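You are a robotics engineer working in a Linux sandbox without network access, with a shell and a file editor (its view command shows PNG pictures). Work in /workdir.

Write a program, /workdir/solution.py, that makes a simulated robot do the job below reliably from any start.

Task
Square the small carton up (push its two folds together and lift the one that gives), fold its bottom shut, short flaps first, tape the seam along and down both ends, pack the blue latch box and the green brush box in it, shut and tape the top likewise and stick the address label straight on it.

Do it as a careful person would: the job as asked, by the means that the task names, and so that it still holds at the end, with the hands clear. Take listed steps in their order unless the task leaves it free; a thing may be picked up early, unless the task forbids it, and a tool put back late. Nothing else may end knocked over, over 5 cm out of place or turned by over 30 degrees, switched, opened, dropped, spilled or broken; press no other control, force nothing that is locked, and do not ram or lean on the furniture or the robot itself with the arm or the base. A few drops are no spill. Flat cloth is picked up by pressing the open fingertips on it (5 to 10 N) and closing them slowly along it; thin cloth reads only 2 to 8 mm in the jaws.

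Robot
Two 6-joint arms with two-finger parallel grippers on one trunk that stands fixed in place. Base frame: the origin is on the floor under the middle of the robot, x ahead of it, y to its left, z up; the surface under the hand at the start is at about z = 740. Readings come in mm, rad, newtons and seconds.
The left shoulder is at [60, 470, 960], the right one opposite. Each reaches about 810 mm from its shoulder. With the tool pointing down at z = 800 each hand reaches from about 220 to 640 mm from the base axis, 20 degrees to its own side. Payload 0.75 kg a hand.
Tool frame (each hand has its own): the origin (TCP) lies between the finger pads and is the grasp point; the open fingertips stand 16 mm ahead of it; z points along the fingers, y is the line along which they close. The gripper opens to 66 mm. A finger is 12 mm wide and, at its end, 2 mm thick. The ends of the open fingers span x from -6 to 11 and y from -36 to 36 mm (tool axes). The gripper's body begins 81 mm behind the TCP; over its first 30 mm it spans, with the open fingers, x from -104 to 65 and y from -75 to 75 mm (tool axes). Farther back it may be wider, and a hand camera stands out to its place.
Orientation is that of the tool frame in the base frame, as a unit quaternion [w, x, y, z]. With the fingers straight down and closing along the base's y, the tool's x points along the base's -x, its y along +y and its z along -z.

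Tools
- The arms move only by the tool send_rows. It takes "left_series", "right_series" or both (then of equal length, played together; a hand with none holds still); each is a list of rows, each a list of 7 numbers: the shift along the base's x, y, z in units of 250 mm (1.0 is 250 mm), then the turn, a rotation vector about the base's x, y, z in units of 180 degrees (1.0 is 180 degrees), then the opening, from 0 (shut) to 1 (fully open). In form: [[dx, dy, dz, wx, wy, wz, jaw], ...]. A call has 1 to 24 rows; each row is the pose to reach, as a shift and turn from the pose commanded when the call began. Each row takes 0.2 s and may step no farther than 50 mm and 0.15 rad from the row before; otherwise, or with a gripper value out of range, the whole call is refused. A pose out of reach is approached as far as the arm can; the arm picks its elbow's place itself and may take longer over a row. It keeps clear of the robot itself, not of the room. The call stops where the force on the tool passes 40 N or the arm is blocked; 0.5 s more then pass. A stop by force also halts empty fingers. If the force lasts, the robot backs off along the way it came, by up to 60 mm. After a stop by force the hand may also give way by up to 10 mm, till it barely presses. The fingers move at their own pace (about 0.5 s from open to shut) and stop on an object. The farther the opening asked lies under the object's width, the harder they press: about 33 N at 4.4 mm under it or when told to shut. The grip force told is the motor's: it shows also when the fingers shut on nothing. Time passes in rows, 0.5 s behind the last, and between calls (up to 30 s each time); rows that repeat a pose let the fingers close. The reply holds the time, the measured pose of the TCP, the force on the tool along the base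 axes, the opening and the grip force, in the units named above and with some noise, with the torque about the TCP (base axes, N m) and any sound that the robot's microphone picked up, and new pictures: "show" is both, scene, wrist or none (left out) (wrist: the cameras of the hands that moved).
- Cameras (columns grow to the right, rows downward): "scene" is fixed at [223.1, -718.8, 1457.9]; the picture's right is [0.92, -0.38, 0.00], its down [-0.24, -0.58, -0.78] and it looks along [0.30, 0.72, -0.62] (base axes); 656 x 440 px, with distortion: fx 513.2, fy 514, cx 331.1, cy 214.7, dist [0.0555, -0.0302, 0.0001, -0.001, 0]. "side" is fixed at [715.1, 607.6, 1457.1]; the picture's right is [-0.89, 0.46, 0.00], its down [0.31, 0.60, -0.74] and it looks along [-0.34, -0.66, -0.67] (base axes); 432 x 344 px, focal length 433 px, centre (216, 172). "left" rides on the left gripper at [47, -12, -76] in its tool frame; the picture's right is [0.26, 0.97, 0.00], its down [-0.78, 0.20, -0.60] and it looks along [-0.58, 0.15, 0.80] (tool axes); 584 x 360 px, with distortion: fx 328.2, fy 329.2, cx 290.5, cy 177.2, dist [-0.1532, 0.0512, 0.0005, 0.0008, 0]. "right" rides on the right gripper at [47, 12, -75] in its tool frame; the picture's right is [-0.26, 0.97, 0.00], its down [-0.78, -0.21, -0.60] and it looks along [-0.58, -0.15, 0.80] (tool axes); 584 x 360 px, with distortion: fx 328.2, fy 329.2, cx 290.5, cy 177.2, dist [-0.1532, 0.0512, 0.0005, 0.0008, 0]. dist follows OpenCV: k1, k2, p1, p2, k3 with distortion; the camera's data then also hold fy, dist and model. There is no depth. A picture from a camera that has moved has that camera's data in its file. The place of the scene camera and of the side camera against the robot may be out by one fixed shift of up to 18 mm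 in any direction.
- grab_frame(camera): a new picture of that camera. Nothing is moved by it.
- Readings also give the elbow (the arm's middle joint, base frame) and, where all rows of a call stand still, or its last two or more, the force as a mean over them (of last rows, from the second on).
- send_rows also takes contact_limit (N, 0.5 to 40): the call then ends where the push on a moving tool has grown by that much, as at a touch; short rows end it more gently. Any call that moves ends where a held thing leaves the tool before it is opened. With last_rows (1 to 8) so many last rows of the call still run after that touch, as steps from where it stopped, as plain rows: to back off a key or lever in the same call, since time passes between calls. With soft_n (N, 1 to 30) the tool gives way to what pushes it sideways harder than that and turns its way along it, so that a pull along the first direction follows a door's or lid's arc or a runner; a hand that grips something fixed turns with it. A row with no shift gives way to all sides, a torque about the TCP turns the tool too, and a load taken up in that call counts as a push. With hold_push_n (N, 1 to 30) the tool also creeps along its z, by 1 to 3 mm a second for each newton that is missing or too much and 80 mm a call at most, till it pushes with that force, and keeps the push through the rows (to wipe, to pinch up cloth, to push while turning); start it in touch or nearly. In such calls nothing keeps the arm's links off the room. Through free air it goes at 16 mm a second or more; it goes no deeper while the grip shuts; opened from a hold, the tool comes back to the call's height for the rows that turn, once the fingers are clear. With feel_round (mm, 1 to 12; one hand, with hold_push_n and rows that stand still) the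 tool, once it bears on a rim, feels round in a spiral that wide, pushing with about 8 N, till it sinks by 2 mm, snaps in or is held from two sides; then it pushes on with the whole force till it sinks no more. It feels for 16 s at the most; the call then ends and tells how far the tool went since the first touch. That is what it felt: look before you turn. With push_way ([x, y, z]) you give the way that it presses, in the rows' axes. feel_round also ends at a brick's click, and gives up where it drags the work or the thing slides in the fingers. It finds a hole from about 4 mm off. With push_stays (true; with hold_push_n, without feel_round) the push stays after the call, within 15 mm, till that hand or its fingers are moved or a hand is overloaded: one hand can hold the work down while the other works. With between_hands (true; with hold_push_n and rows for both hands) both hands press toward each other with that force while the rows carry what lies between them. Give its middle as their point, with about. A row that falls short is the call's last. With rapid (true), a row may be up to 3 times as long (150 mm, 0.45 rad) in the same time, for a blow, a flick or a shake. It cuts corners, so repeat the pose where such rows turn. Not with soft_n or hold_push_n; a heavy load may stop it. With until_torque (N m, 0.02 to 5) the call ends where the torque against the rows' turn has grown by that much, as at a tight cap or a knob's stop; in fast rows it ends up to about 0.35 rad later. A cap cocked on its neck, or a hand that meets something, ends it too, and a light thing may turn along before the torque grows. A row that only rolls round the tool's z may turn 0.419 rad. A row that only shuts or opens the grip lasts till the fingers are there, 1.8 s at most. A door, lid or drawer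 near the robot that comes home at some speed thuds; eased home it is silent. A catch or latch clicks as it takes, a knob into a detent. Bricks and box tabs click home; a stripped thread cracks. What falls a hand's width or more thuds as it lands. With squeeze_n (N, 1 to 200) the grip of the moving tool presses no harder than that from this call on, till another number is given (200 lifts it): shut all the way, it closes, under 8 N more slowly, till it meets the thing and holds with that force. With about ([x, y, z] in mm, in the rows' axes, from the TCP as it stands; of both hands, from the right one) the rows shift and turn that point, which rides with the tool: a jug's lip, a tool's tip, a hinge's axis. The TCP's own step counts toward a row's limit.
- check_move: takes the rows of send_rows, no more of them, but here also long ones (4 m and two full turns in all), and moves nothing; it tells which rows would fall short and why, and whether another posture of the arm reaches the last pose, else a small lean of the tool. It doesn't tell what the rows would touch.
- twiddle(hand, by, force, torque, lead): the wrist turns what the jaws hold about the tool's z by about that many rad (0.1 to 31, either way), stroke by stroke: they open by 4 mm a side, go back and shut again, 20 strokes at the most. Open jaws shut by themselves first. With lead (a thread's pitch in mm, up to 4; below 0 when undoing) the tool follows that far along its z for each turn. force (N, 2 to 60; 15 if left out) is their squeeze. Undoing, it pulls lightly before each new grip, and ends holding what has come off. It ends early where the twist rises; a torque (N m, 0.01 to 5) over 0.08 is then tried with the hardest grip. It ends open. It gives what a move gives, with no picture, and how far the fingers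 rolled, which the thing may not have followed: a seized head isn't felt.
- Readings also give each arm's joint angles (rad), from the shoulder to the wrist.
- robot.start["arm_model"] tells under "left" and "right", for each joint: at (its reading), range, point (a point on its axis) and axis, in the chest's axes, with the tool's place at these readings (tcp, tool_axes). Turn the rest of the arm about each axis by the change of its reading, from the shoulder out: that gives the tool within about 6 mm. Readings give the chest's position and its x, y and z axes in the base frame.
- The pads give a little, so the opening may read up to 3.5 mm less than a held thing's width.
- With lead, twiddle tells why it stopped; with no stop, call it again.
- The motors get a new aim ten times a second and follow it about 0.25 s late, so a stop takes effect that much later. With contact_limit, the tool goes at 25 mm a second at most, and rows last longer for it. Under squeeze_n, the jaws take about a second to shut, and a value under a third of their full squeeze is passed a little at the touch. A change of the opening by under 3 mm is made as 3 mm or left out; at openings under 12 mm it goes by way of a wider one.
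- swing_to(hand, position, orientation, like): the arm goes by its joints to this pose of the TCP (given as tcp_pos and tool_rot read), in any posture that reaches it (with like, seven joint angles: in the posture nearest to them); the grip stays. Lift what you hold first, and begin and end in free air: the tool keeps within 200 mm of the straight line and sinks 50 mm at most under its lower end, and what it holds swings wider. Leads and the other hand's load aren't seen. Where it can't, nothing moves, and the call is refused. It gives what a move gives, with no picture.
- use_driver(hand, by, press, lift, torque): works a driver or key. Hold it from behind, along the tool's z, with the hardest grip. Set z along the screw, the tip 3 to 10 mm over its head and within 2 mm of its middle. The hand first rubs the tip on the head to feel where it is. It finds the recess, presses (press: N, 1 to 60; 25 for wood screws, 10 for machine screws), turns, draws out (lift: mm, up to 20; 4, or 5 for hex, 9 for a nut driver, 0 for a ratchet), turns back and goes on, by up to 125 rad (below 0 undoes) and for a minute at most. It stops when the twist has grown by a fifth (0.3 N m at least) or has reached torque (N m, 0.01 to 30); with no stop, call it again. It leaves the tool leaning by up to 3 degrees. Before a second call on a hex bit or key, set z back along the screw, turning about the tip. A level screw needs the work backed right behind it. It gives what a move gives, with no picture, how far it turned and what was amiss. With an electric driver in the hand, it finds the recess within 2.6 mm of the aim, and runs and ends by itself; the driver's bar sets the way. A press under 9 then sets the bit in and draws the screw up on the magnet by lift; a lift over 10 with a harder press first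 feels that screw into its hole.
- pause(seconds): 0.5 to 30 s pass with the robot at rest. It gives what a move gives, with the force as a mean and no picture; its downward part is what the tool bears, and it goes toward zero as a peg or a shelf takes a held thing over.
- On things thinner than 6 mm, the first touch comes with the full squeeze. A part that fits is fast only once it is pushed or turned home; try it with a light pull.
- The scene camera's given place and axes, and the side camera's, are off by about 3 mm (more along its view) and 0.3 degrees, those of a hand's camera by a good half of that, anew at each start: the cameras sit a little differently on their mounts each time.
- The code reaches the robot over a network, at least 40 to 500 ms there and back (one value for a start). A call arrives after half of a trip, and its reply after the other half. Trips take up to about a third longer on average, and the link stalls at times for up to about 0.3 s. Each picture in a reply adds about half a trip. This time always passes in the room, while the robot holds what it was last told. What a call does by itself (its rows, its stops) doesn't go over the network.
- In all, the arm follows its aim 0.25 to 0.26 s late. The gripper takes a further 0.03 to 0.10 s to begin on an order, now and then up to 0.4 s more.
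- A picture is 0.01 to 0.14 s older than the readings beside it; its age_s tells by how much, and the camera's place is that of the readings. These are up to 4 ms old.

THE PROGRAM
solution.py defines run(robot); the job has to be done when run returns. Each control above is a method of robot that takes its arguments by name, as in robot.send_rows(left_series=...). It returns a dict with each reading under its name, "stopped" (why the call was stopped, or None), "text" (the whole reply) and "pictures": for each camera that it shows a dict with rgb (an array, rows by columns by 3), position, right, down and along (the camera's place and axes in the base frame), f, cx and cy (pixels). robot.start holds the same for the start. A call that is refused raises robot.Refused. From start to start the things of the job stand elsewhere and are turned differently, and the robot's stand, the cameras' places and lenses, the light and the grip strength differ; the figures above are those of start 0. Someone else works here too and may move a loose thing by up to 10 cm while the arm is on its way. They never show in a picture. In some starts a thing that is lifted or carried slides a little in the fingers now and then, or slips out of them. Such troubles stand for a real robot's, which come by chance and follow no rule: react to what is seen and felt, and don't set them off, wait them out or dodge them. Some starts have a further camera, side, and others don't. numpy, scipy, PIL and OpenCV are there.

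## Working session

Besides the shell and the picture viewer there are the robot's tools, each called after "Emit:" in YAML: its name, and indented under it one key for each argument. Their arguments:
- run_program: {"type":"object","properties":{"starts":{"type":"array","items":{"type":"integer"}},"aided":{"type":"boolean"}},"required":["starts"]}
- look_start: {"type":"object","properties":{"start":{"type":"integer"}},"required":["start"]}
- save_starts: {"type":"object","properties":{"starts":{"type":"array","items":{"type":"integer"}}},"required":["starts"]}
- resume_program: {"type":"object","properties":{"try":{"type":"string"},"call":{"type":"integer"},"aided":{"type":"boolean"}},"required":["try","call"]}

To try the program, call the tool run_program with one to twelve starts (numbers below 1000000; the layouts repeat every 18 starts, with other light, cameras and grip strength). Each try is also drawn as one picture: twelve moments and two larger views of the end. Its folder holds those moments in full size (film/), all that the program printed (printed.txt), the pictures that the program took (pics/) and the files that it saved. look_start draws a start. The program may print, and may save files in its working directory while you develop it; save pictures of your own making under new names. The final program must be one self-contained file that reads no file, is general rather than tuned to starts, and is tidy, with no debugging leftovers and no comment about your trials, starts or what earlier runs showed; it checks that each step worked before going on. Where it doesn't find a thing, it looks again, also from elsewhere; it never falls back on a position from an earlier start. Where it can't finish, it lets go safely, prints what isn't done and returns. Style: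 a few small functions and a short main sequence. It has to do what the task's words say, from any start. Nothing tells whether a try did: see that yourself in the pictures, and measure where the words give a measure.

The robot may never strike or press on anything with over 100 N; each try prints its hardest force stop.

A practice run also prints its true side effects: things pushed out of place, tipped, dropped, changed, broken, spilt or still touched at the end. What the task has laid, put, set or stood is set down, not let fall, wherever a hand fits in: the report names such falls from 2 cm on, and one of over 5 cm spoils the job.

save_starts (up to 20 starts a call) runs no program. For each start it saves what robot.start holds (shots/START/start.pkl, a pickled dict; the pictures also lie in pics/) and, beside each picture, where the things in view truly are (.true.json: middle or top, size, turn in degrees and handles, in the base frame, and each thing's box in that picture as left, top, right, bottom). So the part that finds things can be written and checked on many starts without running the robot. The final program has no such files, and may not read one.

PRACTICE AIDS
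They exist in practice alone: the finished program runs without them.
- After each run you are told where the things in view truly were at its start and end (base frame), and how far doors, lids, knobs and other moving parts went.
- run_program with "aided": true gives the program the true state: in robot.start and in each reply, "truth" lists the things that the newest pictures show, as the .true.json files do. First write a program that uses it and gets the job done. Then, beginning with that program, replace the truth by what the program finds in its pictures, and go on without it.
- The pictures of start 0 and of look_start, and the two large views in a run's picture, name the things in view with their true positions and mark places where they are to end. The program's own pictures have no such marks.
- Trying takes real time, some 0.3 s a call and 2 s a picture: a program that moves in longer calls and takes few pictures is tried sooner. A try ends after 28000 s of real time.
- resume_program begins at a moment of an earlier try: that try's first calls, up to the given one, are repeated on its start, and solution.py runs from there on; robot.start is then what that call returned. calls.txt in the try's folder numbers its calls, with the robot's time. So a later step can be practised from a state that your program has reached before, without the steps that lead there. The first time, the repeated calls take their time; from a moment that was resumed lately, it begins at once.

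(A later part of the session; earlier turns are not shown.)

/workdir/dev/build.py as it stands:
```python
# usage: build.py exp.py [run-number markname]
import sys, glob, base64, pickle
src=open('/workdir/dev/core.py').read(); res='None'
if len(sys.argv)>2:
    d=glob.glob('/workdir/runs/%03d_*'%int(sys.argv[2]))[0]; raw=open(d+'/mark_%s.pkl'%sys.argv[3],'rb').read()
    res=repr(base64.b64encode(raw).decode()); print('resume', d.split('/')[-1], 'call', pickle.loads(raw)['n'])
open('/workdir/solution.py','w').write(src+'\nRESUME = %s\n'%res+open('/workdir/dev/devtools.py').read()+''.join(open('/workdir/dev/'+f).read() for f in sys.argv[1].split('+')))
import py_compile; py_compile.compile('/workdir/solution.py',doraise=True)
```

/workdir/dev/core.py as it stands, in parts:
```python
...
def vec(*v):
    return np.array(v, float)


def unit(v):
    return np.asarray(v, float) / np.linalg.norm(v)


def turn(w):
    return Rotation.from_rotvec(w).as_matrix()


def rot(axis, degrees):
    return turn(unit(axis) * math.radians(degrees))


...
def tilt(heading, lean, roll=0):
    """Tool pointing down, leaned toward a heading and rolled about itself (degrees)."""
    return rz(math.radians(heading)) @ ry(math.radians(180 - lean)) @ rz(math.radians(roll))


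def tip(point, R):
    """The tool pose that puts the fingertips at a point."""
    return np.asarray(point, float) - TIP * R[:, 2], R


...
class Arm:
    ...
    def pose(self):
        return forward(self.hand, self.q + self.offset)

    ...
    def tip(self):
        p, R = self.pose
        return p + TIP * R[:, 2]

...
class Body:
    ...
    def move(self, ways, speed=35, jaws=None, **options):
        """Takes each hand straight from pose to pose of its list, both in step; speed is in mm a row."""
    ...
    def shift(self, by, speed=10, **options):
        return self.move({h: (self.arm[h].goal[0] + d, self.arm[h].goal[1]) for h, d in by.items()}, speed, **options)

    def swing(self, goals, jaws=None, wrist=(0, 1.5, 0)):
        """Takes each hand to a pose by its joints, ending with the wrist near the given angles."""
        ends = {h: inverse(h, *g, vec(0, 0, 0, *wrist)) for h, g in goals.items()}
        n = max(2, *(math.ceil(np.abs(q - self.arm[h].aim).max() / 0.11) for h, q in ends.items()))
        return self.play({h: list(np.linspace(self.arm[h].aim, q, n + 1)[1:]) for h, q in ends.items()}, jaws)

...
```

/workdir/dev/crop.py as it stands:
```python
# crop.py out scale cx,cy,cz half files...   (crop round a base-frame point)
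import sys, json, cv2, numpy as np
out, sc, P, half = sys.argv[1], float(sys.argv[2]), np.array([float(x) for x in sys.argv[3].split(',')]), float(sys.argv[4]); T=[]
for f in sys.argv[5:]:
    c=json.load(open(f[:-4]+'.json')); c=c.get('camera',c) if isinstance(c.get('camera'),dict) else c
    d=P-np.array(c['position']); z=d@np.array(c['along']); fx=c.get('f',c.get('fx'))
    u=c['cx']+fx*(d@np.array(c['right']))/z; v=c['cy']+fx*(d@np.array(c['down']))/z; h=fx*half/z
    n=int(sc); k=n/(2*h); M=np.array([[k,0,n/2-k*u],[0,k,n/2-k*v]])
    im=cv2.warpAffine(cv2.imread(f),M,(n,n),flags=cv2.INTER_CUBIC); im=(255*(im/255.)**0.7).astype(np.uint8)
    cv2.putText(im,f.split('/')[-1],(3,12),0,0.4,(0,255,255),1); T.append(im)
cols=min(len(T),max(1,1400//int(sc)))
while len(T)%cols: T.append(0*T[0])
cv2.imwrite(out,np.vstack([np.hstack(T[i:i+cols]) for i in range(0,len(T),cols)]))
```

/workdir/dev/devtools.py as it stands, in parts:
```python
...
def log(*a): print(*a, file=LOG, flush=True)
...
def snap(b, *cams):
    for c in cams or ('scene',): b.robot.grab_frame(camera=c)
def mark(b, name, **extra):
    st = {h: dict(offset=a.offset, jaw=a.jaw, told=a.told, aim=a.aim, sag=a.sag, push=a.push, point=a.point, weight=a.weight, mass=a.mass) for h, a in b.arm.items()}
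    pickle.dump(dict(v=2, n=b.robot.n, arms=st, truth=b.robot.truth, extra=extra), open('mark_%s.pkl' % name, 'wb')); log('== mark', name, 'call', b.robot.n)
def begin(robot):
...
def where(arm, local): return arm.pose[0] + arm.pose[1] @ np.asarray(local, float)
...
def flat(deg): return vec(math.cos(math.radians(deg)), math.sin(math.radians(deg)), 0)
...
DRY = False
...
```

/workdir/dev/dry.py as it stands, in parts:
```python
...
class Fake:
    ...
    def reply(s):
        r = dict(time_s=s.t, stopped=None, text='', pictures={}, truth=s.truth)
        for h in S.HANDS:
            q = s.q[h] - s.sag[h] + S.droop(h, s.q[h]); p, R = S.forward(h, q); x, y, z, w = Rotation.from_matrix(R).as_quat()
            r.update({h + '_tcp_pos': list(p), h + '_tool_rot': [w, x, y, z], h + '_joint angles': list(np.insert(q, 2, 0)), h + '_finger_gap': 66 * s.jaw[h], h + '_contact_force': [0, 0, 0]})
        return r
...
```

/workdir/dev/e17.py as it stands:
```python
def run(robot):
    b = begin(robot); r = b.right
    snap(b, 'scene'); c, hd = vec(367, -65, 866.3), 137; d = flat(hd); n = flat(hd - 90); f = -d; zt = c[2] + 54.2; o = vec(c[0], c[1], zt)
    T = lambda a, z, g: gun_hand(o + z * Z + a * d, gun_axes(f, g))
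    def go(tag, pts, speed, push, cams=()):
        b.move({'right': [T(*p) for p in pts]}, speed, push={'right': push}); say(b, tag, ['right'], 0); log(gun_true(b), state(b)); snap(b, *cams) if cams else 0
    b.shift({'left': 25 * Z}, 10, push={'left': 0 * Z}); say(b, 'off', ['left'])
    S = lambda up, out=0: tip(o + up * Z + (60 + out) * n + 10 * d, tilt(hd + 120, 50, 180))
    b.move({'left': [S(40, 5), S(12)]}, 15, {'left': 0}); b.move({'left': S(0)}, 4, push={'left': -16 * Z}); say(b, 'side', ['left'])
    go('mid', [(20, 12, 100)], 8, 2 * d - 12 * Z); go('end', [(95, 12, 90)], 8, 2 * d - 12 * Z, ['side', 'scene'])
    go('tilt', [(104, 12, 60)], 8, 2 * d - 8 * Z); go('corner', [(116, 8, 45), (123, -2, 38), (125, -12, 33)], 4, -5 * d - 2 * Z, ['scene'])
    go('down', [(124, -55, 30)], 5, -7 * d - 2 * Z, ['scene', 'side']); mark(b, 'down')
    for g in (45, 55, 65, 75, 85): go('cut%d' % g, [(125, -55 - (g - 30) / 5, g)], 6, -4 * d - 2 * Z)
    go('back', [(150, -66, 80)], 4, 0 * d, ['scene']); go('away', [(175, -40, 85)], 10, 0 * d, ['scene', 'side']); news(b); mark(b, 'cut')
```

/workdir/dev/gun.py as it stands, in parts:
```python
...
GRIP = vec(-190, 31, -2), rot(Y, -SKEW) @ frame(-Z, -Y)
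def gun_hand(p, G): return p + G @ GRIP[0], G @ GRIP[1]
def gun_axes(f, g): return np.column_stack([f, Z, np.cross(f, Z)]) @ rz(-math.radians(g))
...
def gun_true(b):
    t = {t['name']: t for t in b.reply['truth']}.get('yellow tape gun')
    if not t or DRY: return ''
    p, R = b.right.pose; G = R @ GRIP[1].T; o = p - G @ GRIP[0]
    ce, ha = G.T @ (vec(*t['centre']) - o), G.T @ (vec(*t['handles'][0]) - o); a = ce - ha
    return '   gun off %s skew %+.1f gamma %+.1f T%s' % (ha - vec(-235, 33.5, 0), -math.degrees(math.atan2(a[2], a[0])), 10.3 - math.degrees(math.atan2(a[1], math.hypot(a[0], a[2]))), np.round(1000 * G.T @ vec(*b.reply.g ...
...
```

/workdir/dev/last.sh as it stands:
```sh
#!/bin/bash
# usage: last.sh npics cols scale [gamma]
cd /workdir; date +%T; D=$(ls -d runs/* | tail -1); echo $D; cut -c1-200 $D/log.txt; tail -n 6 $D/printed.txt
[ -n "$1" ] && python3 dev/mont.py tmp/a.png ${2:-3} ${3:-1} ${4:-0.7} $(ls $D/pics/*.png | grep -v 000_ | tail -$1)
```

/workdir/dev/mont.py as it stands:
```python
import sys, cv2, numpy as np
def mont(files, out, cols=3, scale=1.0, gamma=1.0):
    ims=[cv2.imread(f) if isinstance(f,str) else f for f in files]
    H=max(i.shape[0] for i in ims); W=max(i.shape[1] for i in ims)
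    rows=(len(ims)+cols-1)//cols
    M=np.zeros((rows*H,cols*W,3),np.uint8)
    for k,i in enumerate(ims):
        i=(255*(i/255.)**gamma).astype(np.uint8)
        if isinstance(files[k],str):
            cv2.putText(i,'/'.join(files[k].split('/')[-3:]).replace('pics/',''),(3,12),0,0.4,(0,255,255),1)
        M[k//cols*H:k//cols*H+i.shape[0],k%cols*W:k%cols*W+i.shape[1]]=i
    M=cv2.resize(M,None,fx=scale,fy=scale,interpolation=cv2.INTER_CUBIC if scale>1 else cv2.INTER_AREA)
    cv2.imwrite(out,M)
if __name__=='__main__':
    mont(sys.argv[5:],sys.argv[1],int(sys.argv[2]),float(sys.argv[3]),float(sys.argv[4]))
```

```bash
cd /workdir; sh dev/last.sh | cut -c1-150; python3 dev/crop.py tmp/a.png 460 330,-30,900 170 $(ls runs/032*/pics/*.png | tail -6)
```

```text
21:31:32
runs/032_start13
#121 off 278s L(361 -58 947) e(0 0 1) F(3 -5 1) g33 w91 b[93 94 90 90] t[1 ? ? 1] c(368 -65 866) h-43 e1z0.00 e2z0.00 e3z-1.00
#123 side 282s L(366 -42 919) e(-43 -31 1) F(-1 0 5) g0 w91 b[92 94 90 90] t[1 ? ? 2] c(368 -65 866) h-43 e1z0.00 e2z0.00 e3z-1.00
  #124 heard: rip
#124 mid 285s R(412 -93 1106) e(5 -9 2) F(1 -8 7) g21 
   gun off [ 2.8 -2.9 -5.2] skew -3.2 gamma +0.4 T[ 52. -11. 424.] w91 b[92 94 90 90] t[1 ? ? 1] c(368 -65 866) h-43 e1z0.00 e2z0.00 e3z-1.00
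#125 end 289s R(354 -25 1115) e(23 -13 3) F(12 -4 9) g25 
   gun off [  2.9 -13.   -8.4] skew -6.5 gamma -11.7 T[  36. 1187. 2321.] w91 b[92 94 90 90] t[1 ? ? 4] c(363 -67 866) h-44 e1z0.00 e2z0.00 e3z-1.00
  #128 STOP stopped in row 16 (right hand): the arm was blocked; the commanded pose is now the measured one
#128 tilt 294s R(321 22 1098) e(0 0 0) F(0 -1 1) g24 
   gun off [  4.1 -11.7 -13. ] skew -14.2 gamma -10.4 T[  50. -130.  299.] w91 b[92 94 90 90] t[1 ? ? -1] c(369 -63 866) h-44 e1z0.00 e2z0.00 e3z-1.00
#131 corner 298s R(322 22 1098) e(136 -100 69) F(0 -11 -2) g23 
   gun off [  4.1 -11.1 -13.5] skew -14.1 gamma -10.3 T[-102.   83.  336.] w91 b[92 94 90 90] t[1 ? ? -1] c(369 -63 866) h-44 e1z0.00 e2z0.00 e3z-1.00
#133 down 300s R(322 22 1098) e(140 -104 119) F(0 -11 -2) g23 
   gun off [  4.1 -11.1 -13.4] skew -14.1 gamma -10.3 T[-116.   38.  377.] w91 b[92 94 90 90] t[1 ? ? -1] c(369 -62 866) h-44 e1z0.00 e2z0.00 e3z-1.00
== mark down call 135
#136 cut45 304s R(345 3 1105) e(139 -100 98) F(7 8 3) g23 
   gun off [  3.8 -11.  -12.3] skew -13.7 gamma -9.7 T[  20. -382.  562.] w91 b[92 94 90 90] t[1 ? ? -1] c(369 -62 866) h-44 e1z0.00 e2z0.00 e3z-1.00
#137 cut55 306s R(363 -15 1116) e(138 -99 93) F(6 7 2) g23 
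   gun off [  3.8 -10.3 -11. ] skew -12.7 gamma -8.1 T[  -3. -256.  321.] w91 b[92 94 90 90] t[1 ? ? -1] c(369 -62 866) h-44 e1z0.00 e2z0.00 e3z-1.00
#138 cut65 309s R(384 -35 1123) e(137 -99 91) F(6 5 0) g22 
   gun off [ 3.6 -9.  -9.7] skew -10.9 gamma -5.8 T[  11. -264.  277.] w91 b[92 94 90 90] t[1 ? ? -1] c(369 -63 866) h-44 e1z0.00 e2z0.00 e3z-1.00
#139 cut75 311s R(406 -57 1126) e(136 -100 89) F(7 4 -1) g22 
   gun off [ 4.  -8.4 -9.7] skew -10.8 gamma -4.5 T[-47. -56. 283.] w91 b[92 94 90 90] t[1 ? ? -1] c(369 -63 866) h-44 e1z0.00 e2z0.00 e3z-1.00
#140 cut85 314s R(424 -77 1128) e(132 -100 93) F(6 4 -2) g21 
   gun off [ 4.4 -5.6 -9.1] skew -10.4 gamma -1.2 T[-91.  37.  23.] w91 b[92 94 90 90] t[1 ? ? -1] c(369 -63 866) h-44 e1z0.00 e2z0.00 e3z-1.00
  #141 heard: snap
#141 back 318s R(397 -49 1125) e(134 -99 89) F(7 1 -4) g21 
   gun off [  4.4  -6.1 -10.6] skew -12.4 gamma -1.9 T[-52.  22. 841.] w91 b[92 94 90 90] t[1 ? ? -1] c(369 -63 866) h-44 e1z0.00 e2z0.00 e3z-1.00
#143 away 320s R(391 -46 1160) e(135 -102 98) F(7 1 -1) g25 
   gun off [  8.1 -14.2 -10.3] skew -12.2 gamma -12.7 T[-182. -182. 1086.] w91 b[92 94 90 90] t[1 ? ? 0] c(369 -63 866) h-44 e1z0.00 e2z0.00 e3z-1.00
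   names ['blue latch box', 'green brush box', 'address label', 'label feeder', 'yellow tape gun', 'carton leaflet']
== mark cut call 145
```

View /workdir/tmp/a.png

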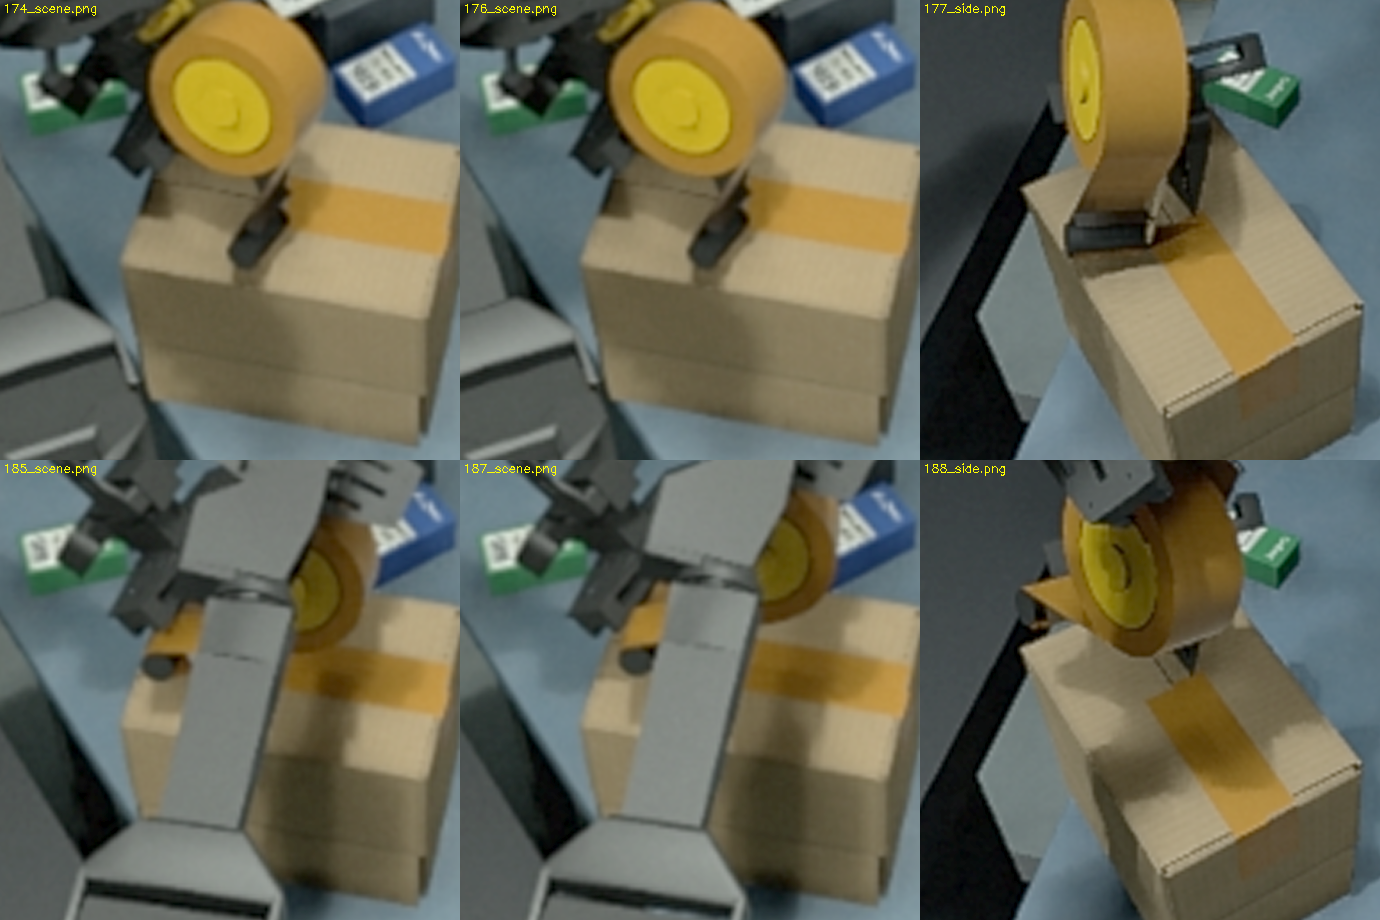

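```bash
cd /workdir; sed -i "s/tilt(hd + 120, 50, 180))/rot(np.cross(Z, n), 48) @ tilt(hd + 180, 30, 180))/" dev/e17.py; python3 dev/build.py gun.py+e17.py 31 ontop; python3 dev/dry.py v
```

```text
resume 031_start13 call 119
#121 {} l[  63   25   80  -19   39 -147]
#122 {'left q6': 35} l[  39   29   85   68   49 -210]
#123 {'left q6': 38} l[  39   32   87   68   48 -212]
#124 {} r[44 -2 95 16 37 -5]
#125 {} r[ 65   2  89 -17  43  27]
#128 {} r[ 86  18  70 -48  67  38]
#129 {} r[ 93  33  56 -60  79  32]
#130 {} r[ 96  43  48 -67  85  27]
#132 {} r[ 96  48  51 -69  84  31]
#135 {} r[ 93  34  65 -62  74  40]
#136 {} r[ 89  26  73 -57  67  44]
#137 {} r[ 84  18  81 -52  58  47]
#138 {} r[ 79  12  89 -46  48  48]
#139 {} r[ 72   6  96 -37  37  45]
#140 {} r[ 79  11  89 -42  45  51]
#142 {} r[ 79  10  85 -36  45  48]
dry ok: 48 s, calls 144
```

```bash
cd /workdir; sed -i "s/rot(np.cross(Z, n), 48) @ tilt(hd + 180, 30, 180))/tilt(hd + 120, 42, 0))/; s/b.move({'left': \[S(40, 5), S(12)\]}, 15, {'left': 0})/b.shift({'left': 30 * Z + 50 * d + 40 * n}, 25); b.swing({'left': S(50, 30)}, {'left': 0}); b.move({'left': S(12)}, 15)/" dev/e17.py; python3 dev/build.py gun.py+e17.py 31 ontop; python3 dev/dry.py v | head -6
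```

```text
resume 031_start13 call 119
#121 {} l[  63   25   80  -19   39 -147]
#122 {} l[  61   13   94  -17   36 -150]
#123 {} l[  48   24   78   16   53 -111]
#124 {} l[ 38  31  66  45  67 -78]
#125 {} l[ 41  33  71  46  60 -80]
#126 {} l[ 41  36  73  46  59 -81]
```

Emit:
resume_program:
  try: "031_start13"
  call: 119
  aided: true

```text
start 13: the program ran to its end; ended at 339 s after 28 calls; force stops 0; side effects: spares carton front bottom is still touched; spares gun is still touched; picture: runs/033_start13/film.png
truly, at the start (base frame, mm): small carton middle [445.0, -55.0, 742.0], turned -90.0 degrees; blue latch box middle [562.0, 100.0, 760.0], turned -76.0 degrees; small carton inside top [400.0, -55.0, 818.0], turned -90.0 degrees; green brush box middle [321.0, 248.0, 756.0], turned -106.0 degrees; address label middle [550.0, 220.0, 815.0], turned -90.0 degrees; label feeder middle [576.0, 220.0, 777.0], turned -90.0 degrees; small carton back bottom flap middle [356.0, -205.0, 751.0], turned to 0.0 degrees (shut 90.0, open 0.0); small carton front bottom flap middle [356.0, -55.0, 742.0], turned to 0.0 degrees (shut 90.0, open 0.0); small carton left bottom flap middle [360.0, -20.0, 748.0], turned to 0.0 degrees (shut 90.0, open 0.0); small carton left wall middle [445.0, -20.0, 748.0], turned to 2.0 degrees (shut 90.0, open 0.0); small carton back wall middle [445.0, -205.0, 751.0], turned to 178.0 degrees (shut 90.0, open 0.0); small carton left top flap middle [530.0, -20.0, 748.0], turned to 0.0 degrees (shut 90.0, open 0.0); small carton back top flap middle [534.0, -205.0, 751.0], turned to 0.0 degrees (shut 90.0, open 0.0); small carton front top flap middle [534.0, -55.0, 742.0], turned to 0.0 degrees (shut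 90.0, open 0.0)
truly, at the end (base frame, mm): small carton middle [422.0, -9.0, 866.0], turned 136.0 degrees; blue latch box middle [563.0, 113.0, 760.0], turned -89.0 degrees; small carton inside top [368.0, -64.0, 911.0], turned 136.0 degrees; green brush box middle [321.0, 248.0, 756.0], turned -106.0 degrees; address label middle [550.0, 220.0, 815.0], turned -90.0 degrees; small carton front bottom flap middle [395.0, -36.0, 917.0], turned to 90.5 degrees (shut 90.0, open 0.0); yellow tape gun middle [264.0, 32.0, 1016.0], turned -72.0 degrees; small carton right bottom flap middle [317.0, -14.0, 910.0], turned to 94.4 degrees (shut 90.0, open 0.0); small carton back bottom flap middle [344.0, -94.0, 917.0], turned to 90.0 degrees (shut 90.0, open 0.0); small carton left bottom flap middle [422.0, -117.0, 912.0], turned to 92.2 degrees (shut 90.0, open 0.0); small carton back wall middle [317.0, -122.0, 866.0], turned to 88.8 degrees (shut 90.0, open 0.0); small carton left wall middle [450.0, -143.0, 866.0], turned to 91.2 degrees (shut 90.0, open 0.0); small carton left top flap middle [449.0, -143.0, 781.0], turned to 0.7 degrees (shut 90.0, open 0.0); small carton back top flap middle [318.0, -122.0, 778.0], turned to 0.8 degrees (shut 90.0, open 0.0); label feeder middle [576.0, 220.0, 777.0], turned -90.0 degrees; carton leaflet middle [814.0, -130.0, 873.0], turned -90.0 degrees
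truly, parts that move: small carton back bottom flap turns from 90 (shut) to 0 (open) degrees: 0 at the start, 0 to 90.5 on the way, 90 at the end; small carton front bottom flap turns from 90 (shut) to 0 (open) degrees: 0 at the start, 0 to 90.5 on the way, 90.5 at the end; small carton left bottom flap turns from 90 (shut) to 0 (open) degrees: 0 at the start, 0 to 93.1 on the way, 92.2 at the end; small carton left wall turns from 90 (shut) to 0 (open) degrees: 2 at the start, 2 to 91.3 on the way, 91.2 at the end; small carton back wall turns from 90 (shut) to 0 (open) degrees: 178 at the start, 88.7 to 178 on the way, 88.8 at the end; small carton left top flap turns from 90 (shut) to 0 (open) degrees: 0 at the start, 0 to 0.7 on the way, 0.7 at the end; small carton back top flap turns from 90 (shut) to 0 (open) degrees: 0 at the start, 0 to 2.6 on the way, 0.8 at the end; small carton front top flap turns from 90 (shut) to 0 (open) degrees: 0 at the start, 0 to 0 on the way, 0 at the end
```

```bash
cd /workdir; sh dev/last.sh | cut -c1-130; python3 dev/crop.py tmp/a.png 460 330,-30,900 170 $(ls runs/033*/pics/*.png | tail -6)
```

```text
21:35:19
runs/033_start13
#121 off 278s L(361 -58 946) e(0 0 0) F(1 -1 0) g33 w91 b[93 94 90 90] t[1 ? ? 2] c(367 -65 866) h-43 e1z0.00 e2z0.00 e3z-1.00
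#126 side 291s L(399 -14 923) e(-2 0 3) F(-2 2 17) g0 w91 b[92 94 90 90] t[1 ? ? 3] c(367 -66 866) h-43 e1z0.00 e2z0.00 e3z-1.00
  #127 heard: rip
#127 mid 294s R(404 -84 1102) e(-3 -1 -2) F(-1 -3 6) g21 
   gun off [ 2.6 -3.7 -3.9] skew -1.9 gamma +0.6 T[ -47.  -55. -588.] w91 b[92 94 90 90] t[1 ? ? 3] c(367 -66 866) h-43 e1z0.00 e2
  #128 heard: rip, rip
#128 end 299s R(328 -10 1112) e(-2 1 0) F(0 -2 7) g21 
   gun off [ 4.  -2.7 -2.7] skew -0.6 gamma +0.4 T[ -80.  278. -431.] w91 b[92 94 90 90] t[1 ? ? 3] c(367 -66 866) h-43 e1z0.00 e2
  #131 heard: snap
#131 tilt 304s R(247 62 1083) e(-7 3 -20) F(0 -2 -5) g21 
   gun off [ 3.2 -0.9 -2.8] skew -0.0 gamma +2.0 T[ -78.   73. -299.] w91 b[92 94 90 90] t[1 ? ? 2] c(367 -66 866) h-43 e1z0.00 e2
#133 corner 313s R(191 120 1023) e(4 -1 -9) F(-2 2 -4) g21 
   gun off [ 4.1 -1.2 -3.9] skew +0.3 gamma +1.7 T[ -65.   63. -754.] w91 b[92 94 90 90] t[1 ? ? 2] c(367 -66 866) h-43 e1z0.00 e2
  #135 heard: rip
#135 down 317s R(185 123 972) e(1 -2 -10) F(-2 -7 -6) g22 
   gun off [ 4.2  0.1 -3.8] skew +0.4 gamma +2.5 T[  -83.   322. -1069.] w91 b[92 94 90 90] t[1 ? ? 2] c(367 -66 866) h-43 e1z0.00
== mark down call 137
#138 cut45 321s R(208 101 997) e(0 -1 -14) F(-2 0 -6) g22 
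   gun off [ 4.5  0.4 -3.9] skew -0.1 gamma +2.7 T[ -26.  182. -465.] w91 b[92 94 90 90] t[1 ? ? 2] c(367 -66 866) h-43 e1z0.00 e2
#139 cut55 323s R(221 86 1019) e(-8 2 -6) F(-6 11 0) g22 
   gun off [ 4.1  0.6 -3.3] skew +0.0 gamma +2.8 T[ 106.  -33. -561.] w91 b[92 94 90 90] t[1 ? ? 2] c(367 -66 866) h-43 e1z0.00 e2
#140 cut65 326s R(238 68 1038) e(-12 4 4) F(-9 9 3) g22 
   gun off [ 4.1  0.3 -2.8] skew -0.7 gamma +2.2 T[ 152. -195. -609.] w91 b[92 94 90 90] t[1 ? ? 2] c(368 -66 866) h-43 e1z0.00 e2
#141 cut75 328s R(260 47 1053) e(-13 5 15) F(-9 6 7) g22 
   gun off [ 4.1  1.3 -3.3] skew -1.3 gamma +3.7 T[  -45.    -7. -1001.] w91 b[92 94 90 90] t[1 ? ? 1] c(368 -66 866) h-43 e1z0.00
#142 cut85 331s R(287 25 1062) e(-10 4 25) F(-7 4 10) g22 
   gun off [ 3.7  4.2 -3.4] skew -2.0 gamma +6.3 T[   61.  -120. -1066.] w91 b[92 94 90 90] t[1 ? ? 1] c(368 -65 866) h-43 e1z0.00
#143 back 335s R(259 52 1047) e(-7 4 10) F(-4 -1 1) g22 
   gun off [ 3.3  1.7 -1.8] skew +0.2 gamma +2.7 T[-172.  314. -491.] w91 b[92 94 90 90] t[1 ? ? 1] c(369 -65 866) h-43 e1z0.00 e2
#145 away 337s R(258 55 1056) e(-1 0 -6) F(-1 0 -6) g21 
   gun off [ 3.   0.3 -2.5] skew -0.1 gamma +2.3 T[ -5.  81. -74.] w91 b[92 94 90 90] t[1 ? ? 1] c(369 -65 866) h-43 e1z0.00 e2z0.
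   names ['blue latch box', 'green brush box', 'address label', 'label feeder', 'yellow tape gun', 'carton leaflet']
== mark cut call 147
```

View /workdir/tmp/a.png

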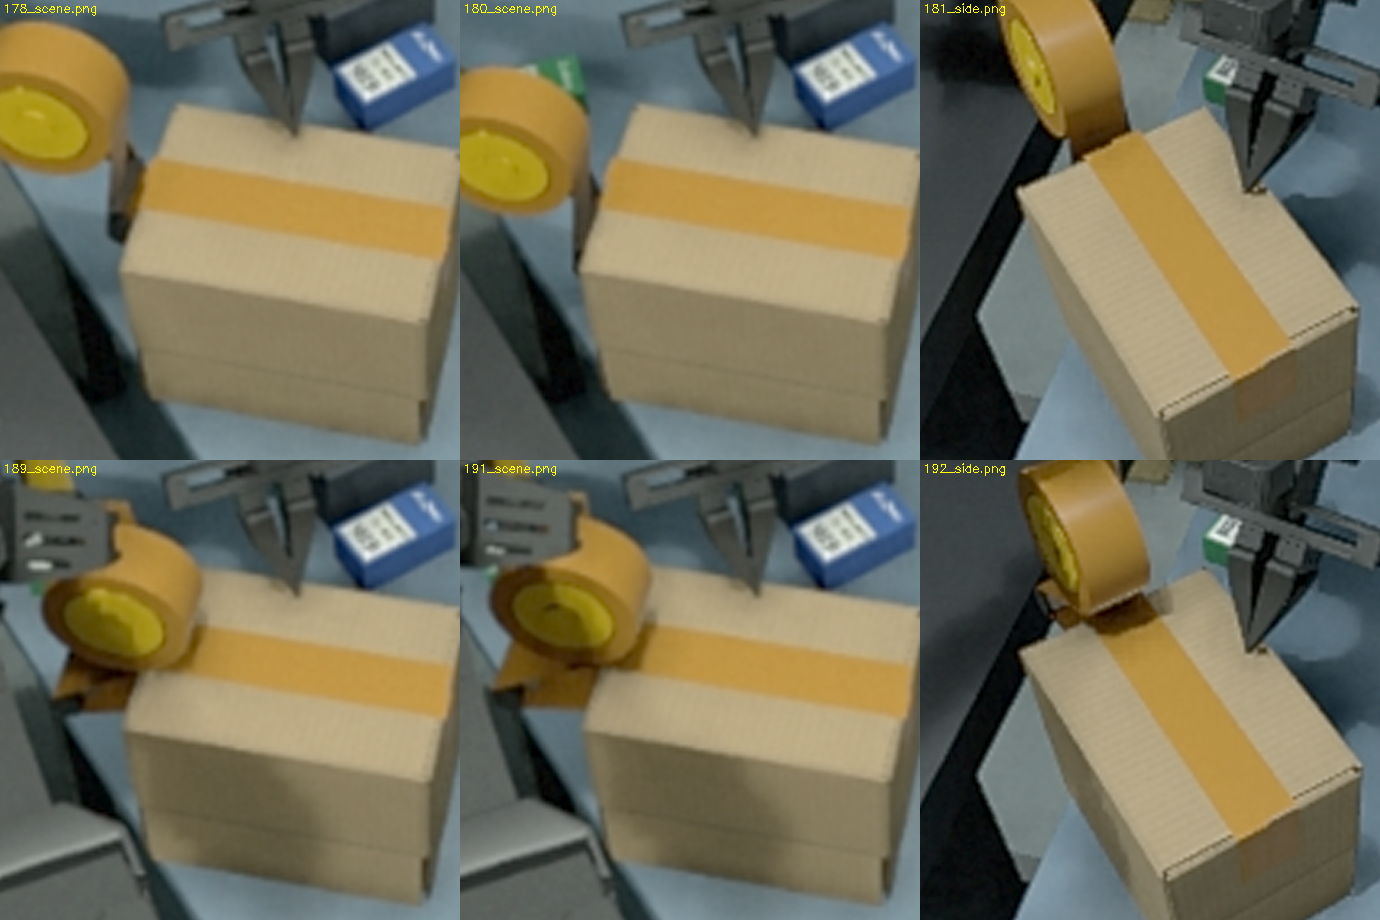

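```bash
cd /workdir
cat > dev/e17.py <<'E'
def run(robot):
    b = begin(robot); r = b.right; r.weight = 5.2
    snap(b, 'scene'); c, hd = vec(367, -65, 866.3), 137; d = flat(hd); n = flat(hd - 90); f = -d; zt = c[2] + 54.2; o = vec(c[0], c[1], zt)
    T = lambda a, z, g: gun_hand(o + z * Z + a * d, gun_axes(f, g))
    def go(tag, pts, speed, push, cams=()):
        b.move({'right': [T(*p) for p in pts]}, speed, push={'right': push}); p = where(r, r.point) - o
        log('#%d %s roller a%.0f n%.0f z%.0f F%s' % (b.robot.n, tag, p @ d, p @ n, p[2], r.force), gun_true(b)); snap(b, *cams) if cams else 0
    b.shift({'left': 25 * Z}, 10, push={'left': 0 * Z})
    S = lambda up, out=0: tip(o + up * Z + (60 + out) * n + 10 * d, tilt(hd + 120, 42, 0))
    b.shift({'left': 30 * Z + 50 * d + 40 * n}, 25); b.swing({'left': S(50, 30)}, {'left': 0}); b.move({'left': S(12)}, 15); b.move({'left': S(0)}, 4, push={'left': -16 * Z})
    go('mid', [(30, 12, 92)], 10, -10 * Z); go('tilt', [(75, 12, 50)], 10, -8 * Z); go('end', [(100, 12, 35)], 8, -7 * Z); mark(b, 'end')
    go('corner', [(112, 11, 33), (122, 3, 31), (127, -10, 30)], 4, -2 * d); go('wall', [(125, -18, 30)], 4, -7 * d)
    go('down', [(124, -46, 30)], 5, -7 * d, ['scene']); mark(b, 'down')
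    for g in (45, 52, 58, 64, 70, 76, 82):
        go('cut%d' % g, [(125, -46, g)], 6, -4 * d)
        if 'snap' in b.reply['text']: break
    snap(b, 'scene'); go('back', [(140, -50, g)], 4, 0 * d); go('away', [(160, -46, g)], 10, 0 * d, ['scene', 'side']); mark(b, 'cut')
E
python3 dev/build.py gun.py+e17.py 31 ontop; python3 dev/dry.py
```

```text
resume 031_start13 call 119
dry ok: 54 s, calls 145
```

Emit:
resume_program:
  try: "031_start13"
  call: 119
  aided: true

```text
start 13: the program ran to its end; ended at 335 s after 26 calls; force stops 0; side effects: spares carton front bottom is still touched; spares gun is still touched; picture: runs/034_start13/film.png
truly, at the start (base frame, mm): small carton middle [445.0, -55.0, 742.0], turned -90.0 degrees; blue latch box middle [562.0, 100.0, 760.0], turned -76.0 degrees; small carton inside top [400.0, -55.0, 818.0], turned -90.0 degrees; green brush box middle [321.0, 248.0, 756.0], turned -106.0 degrees; address label middle [550.0, 220.0, 815.0], turned -90.0 degrees; label feeder middle [576.0, 220.0, 777.0], turned -90.0 degrees; small carton back bottom flap middle [356.0, -205.0, 751.0], turned to 0.0 degrees (shut 90.0, open 0.0); small carton front bottom flap middle [356.0, -55.0, 742.0], turned to 0.0 degrees (shut 90.0, open 0.0); small carton left bottom flap middle [360.0, -20.0, 748.0], turned to 0.0 degrees (shut 90.0, open 0.0); small carton left wall middle [445.0, -20.0, 748.0], turned to 2.0 degrees (shut 90.0, open 0.0); small carton back wall middle [445.0, -205.0, 751.0], turned to 178.0 degrees (shut 90.0, open 0.0); small carton left top flap middle [530.0, -20.0, 748.0], turned to 0.0 degrees (shut 90.0, open 0.0); small carton back top flap middle [534.0, -205.0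, 751.0], turned to 0.0 degrees (shut 90.0, open 0.0); small carton front top flap middle [534.0, -55.0, 742.0], turned to 0.0 degrees (shut 90.0, open 0.0)
truly, at the end (base frame, mm): small carton middle [419.0, -11.0, 866.0], turned 136.0 degrees; blue latch box middle [563.0, 113.0, 760.0], turned -89.0 degrees; small carton inside top [365.0, -66.0, 911.0], turned 136.0 degrees; green brush box middle [321.0, 248.0, 756.0], turned -106.0 degrees; address label middle [550.0, 220.0, 815.0], turned -90.0 degrees; small carton front bottom flap middle [392.0, -38.0, 917.0], turned to 90.6 degrees (shut 90.0, open 0.0); yellow tape gun middle [295.0, 14.0, 1078.0], turned -47.0 degrees; small carton right bottom flap middle [314.0, -15.0, 909.0], turned to 96.2 degrees (shut 90.0, open 0.0); small carton back bottom flap middle [340.0, -96.0, 917.0], turned to 90.1 degrees (shut 90.0, open 0.0); small carton left bottom flap middle [418.0, -119.0, 911.0], turned to 93.3 degrees (shut 90.0, open 0.0); small carton back wall middle [314.0, -123.0, 866.0], turned to 88.8 degrees (shut 90.0, open 0.0); small carton left wall middle [446.0, -145.0, 866.0], turned to 91.2 degrees (shut 90.0, open 0.0); small carton left top flap middle [446.0, -145.0, 781.0], turned to 0.7 degrees (shut 90.0, open 0.0); small carton back top flap middle [315.0, -121.0, 778.0], turned to 3.4 degrees (shut 90.0, open 0.0); label feeder middle [576.0, 220.0, 777.0], turned -90.0 degrees; carton leaflet middle [814.0, -130.0, 873.0], turned -90.0 degrees
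truly, parts that move: small carton back bottom flap turns from 90 (shut) to 0 (open) degrees: 0 at the start, 0 to 90.5 on the way, 90.1 at the end; small carton front bottom flap turns from 90 (shut) to 0 (open) degrees: 0 at the start, 0 to 90.6 on the way, 90.6 at the end; small carton left bottom flap turns from 90 (shut) to 0 (open) degrees: 0 at the start, 0 to 93.3 on the way, 93.3 at the end; small carton left wall turns from 90 (shut) to 0 (open) degrees: 2 at the start, 2 to 91.3 on the way, 91.2 at the end; small carton back wall turns from 90 (shut) to 0 (open) degrees: 178 at the start, 88.7 to 178 on the way, 88.8 at the end; small carton left top flap turns from 90 (shut) to 0 (open) degrees: 0 at the start, 0 to 0.7 on the way, 0.7 at the end; small carton back top flap turns from 90 (shut) to 0 (open) degrees: 0 at the start, 0 to 3.4 on the way, 3.4 at the end; small carton front top flap turns from 90 (shut) to 0 (open) degrees: 0 at the start, 0 to 0 on the way, 0 at the end
```

```bash
cd /workdir; sh dev/last.sh | cut -c1-150; python3 dev/crop.py tmp/a.png 340 290,10,900 140 $(ls runs/034*/pics/*.png | tail -4)
```

```text
21:39:14
runs/034_start13
  #127 heard: rip, rip
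#127 mid roller a29 n-0 z12 F[-0.2 -0.6  5. ]    gun off [ 3.2 -3.3 -3.6] skew -1.9 gamma +0.6 T[  23.  459. -359.]
  #128 heard: rip, rip
#128 tilt roller a73 n-3 z8 F[ 0.8 -3.6  0.6]    gun off [ 3.2 -6.3 -3.3] skew -0.6 gamma -3.7 T[ 71. 170. 589.]
  #129 heard: rip
#129 end roller a100 n-3 z5 F[0.2 2.8 2.3]    gun off [ 3.7 -6.7 -3.9] skew -0.8 gamma -4.0 T[-46. -61. 478.]
== mark end call 129
  #130 heard: rip
#130 corner roller a120 n-0 z3 F[-2.4  4.8  1.1]    gun off [ 3.1 -6.6 -5.2] skew -1.2 gamma -3.6 T[  85. -101.  352.]
#131 wall roller a104 n1 z3 F[ 0.8 -6.3 -0.4]    gun off [ 3.3 -6.8 -4. ] skew -0.8 gamma -4.1 T[ -2. 272. 574.]
  #132 heard: rip
#132 down roller a97 n3 z-11 F[ 0.4 -4.3  5. ]    gun off [  2.8 -10.4  -5.6] skew -2.0 gamma -8.3 T[-108.  302. 1357.]
== mark down call 133
#134 cut45 roller a99 n5 z-10 F[-0.6  5.3  7.9]    gun off [  4.3 -11.8  -5.2] skew -1.9 gamma -10.4 T[ 138.  -37. 1712.]
  #135 heard: rip
#135 cut52 roller a99 n7 z-8 F[-1.4  3.5 11.2]    gun off [  3.8 -11.3  -5.3] skew -2.6 gamma -10.8 T[ -47. -194. 1468.]
#136 cut58 roller a98 n8 z-6 F[-1.2  3.3 13.2]    gun off [  3.8 -12.   -5.9] skew -3.2 gamma -11.5 T[  87. -127. 1566.]
#137 cut64 roller a98 n11 z-3 F[-1.2 -3.3 11.1]    gun off [  3.9 -11.9  -6.2] skew -3.9 gamma -11.4 T[-187.  301. 1235.]
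#138 cut70 roller a98 n13 z0 F[-3.   0.4 14.8]    gun off [  3.9 -12.5  -5.8] skew -4.2 gamma -11.8 T[  57. -210. 1413.]
#139 cut76 roller a98 n15 z4 F[-2.7 -0.5 19. ]    gun off [  4.3 -12.4  -6.6] skew -4.5 gamma -12.1 T[  -5.  -44. 1257.]
#140 cut82 roller a99 n19 z7 F[ 0.2  0.1 23.8]    gun off [  3.7 -13.   -6.8] skew -5.6 gamma -12.5 T[  27.  -94. 1030.]
#142 back roller a113 n21 z3 F[ 2.4 -4.5 21. ]    gun off [  4.7 -15.3  -8.1] skew -6.1 gamma -15.3 T[-346.  418. 1755.]
  #143 heard: rip
#143 away roller a134 n20 z3 F[ 3.4 -1.1 17.7]    gun off [  4.2 -15.9  -7.9] skew -6.0 gamma -16.1 T[-296.  379. 1850.]
== mark cut call 145
```

View /workdir/tmp/a.png

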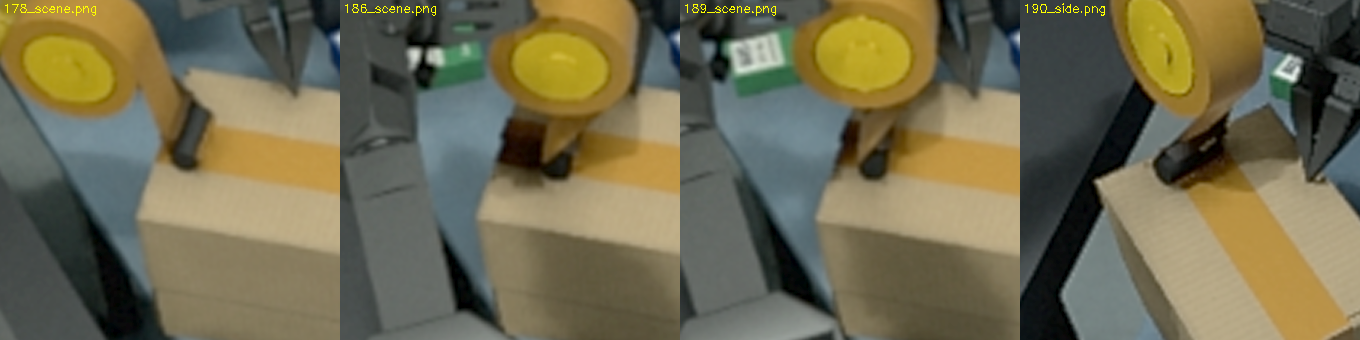

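```bash
cd /workdir; cat >> dev/gun.py <<'E'
FLEX = math.radians(4.2) / 1000
def gun_pose(p, G, force):
    p, R = gun_hand(p, G); w = G[:, 2]
    torque = np.cross(-G @ GRIP[0], force) + np.cross(G @ (vec(-115, 48, 0) - GRIP[0]), 5.0 * Z)
    return p, turn(w * FLEX * (torque @ w)) @ R
def roller(b):
    p, R = b.right.pose; w = (R @ GRIP[1].T)[:, 2]
    return p + turn(w * FLEX * 1000 * (vec(*b.reply.get('right_wrist_torque', (0, 0, 0))) @ w)) @ R @ b.right.point
def true_roller(b):
    t = {t['name']: t for t in b.reply['truth']}.get('yellow tape gun')
    if not t or DRY: return np.zeros(3)
    ce, ha = vec(*t['centre']), vec(*t['handles'][0]); w = (b.right.pose[1] @ GRIP[1].T)[:, 2]; a = unit(ce - ha); w = unit(w - a * (w @ a))
    u = rot(w, -10.3) @ a
    return ce + 141.5 * u - 50.5 * np.cross(w, u)
E
cat > dev/e18.py <<'E'
def run(robot):
    b = begin(robot); r = b.right; r.weight = 4.5
    snap(b, 'scene'); c, hd = vec(367, -65, 866.3), 137; d = flat(hd); n = flat(hd - 90); f = -d; zt = c[2] + 54.2; o = vec(c[0], c[1], zt); A = np.array([d, n, Z])
    def go(tag, pts, speed, push, cams=()):
        b.move({'right': [gun_pose(o + z * Z + a * d, gun_axes(f, g), push) for a, z, g in pts]}, speed, push={'right': push}); p = A @ (roller(b) - o)
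        log('#%d %s roller' % (b.robot.n, tag), p, 'true', A @ (true_roller(b) - o), r.force, gun_true(b)[-24:]); snap(b, *cams) if cams else 0
        return p
    top = go('light', [(100, 12, 30)], 6, -3.5 * Z)[2]
    for a in range(108, 150, 6):
        p = go('feel', [(a, 12, 30)], 4, -3.5 * Z)
        if p[2] < top - 9: break
    go('corner', [(a + 2, top - 30, 30)], 4, -2 * d - Z); p = go('wall', [(a, top - 32, 30)], 4, -7 * d); z = top - 57
    p = go('down', [(p[0], z, 30)], 5, -7 * d, ['scene']); a = p[0]; z += top - 57 - p[2]; mark(b, 'down', a=a, z=z)
    for g in (45, 52, 58, 64, 70, 76, 82):
        go('cut%d' % g, [(a, z, g)], 6, -3 * d)
        if 'snap' in b.reply['text']: break
    snap(b, 'scene'); go('back', [(a + 8, z - 12, g)], 3, 0 * d); go('away', [(a + 30, z - 10, g)], 10, 0 * d, ['scene', 'side']); mark(b, 'cut')
E
python3 dev/build.py gun.py+e18.py 34 end; python3 dev/dry.py
```

```text
resume 034_start13 call 129
#137 {'right reach>595': 1} r[ 98  50  33 -67  89  20]
#138 {'right reach>595': 6} r[ 98  53  27 -68  90  17]
#139 {'right reach>595': 4} r[ 98  53  33 -70  89  20]
dry ok: 41 s, calls 154
```

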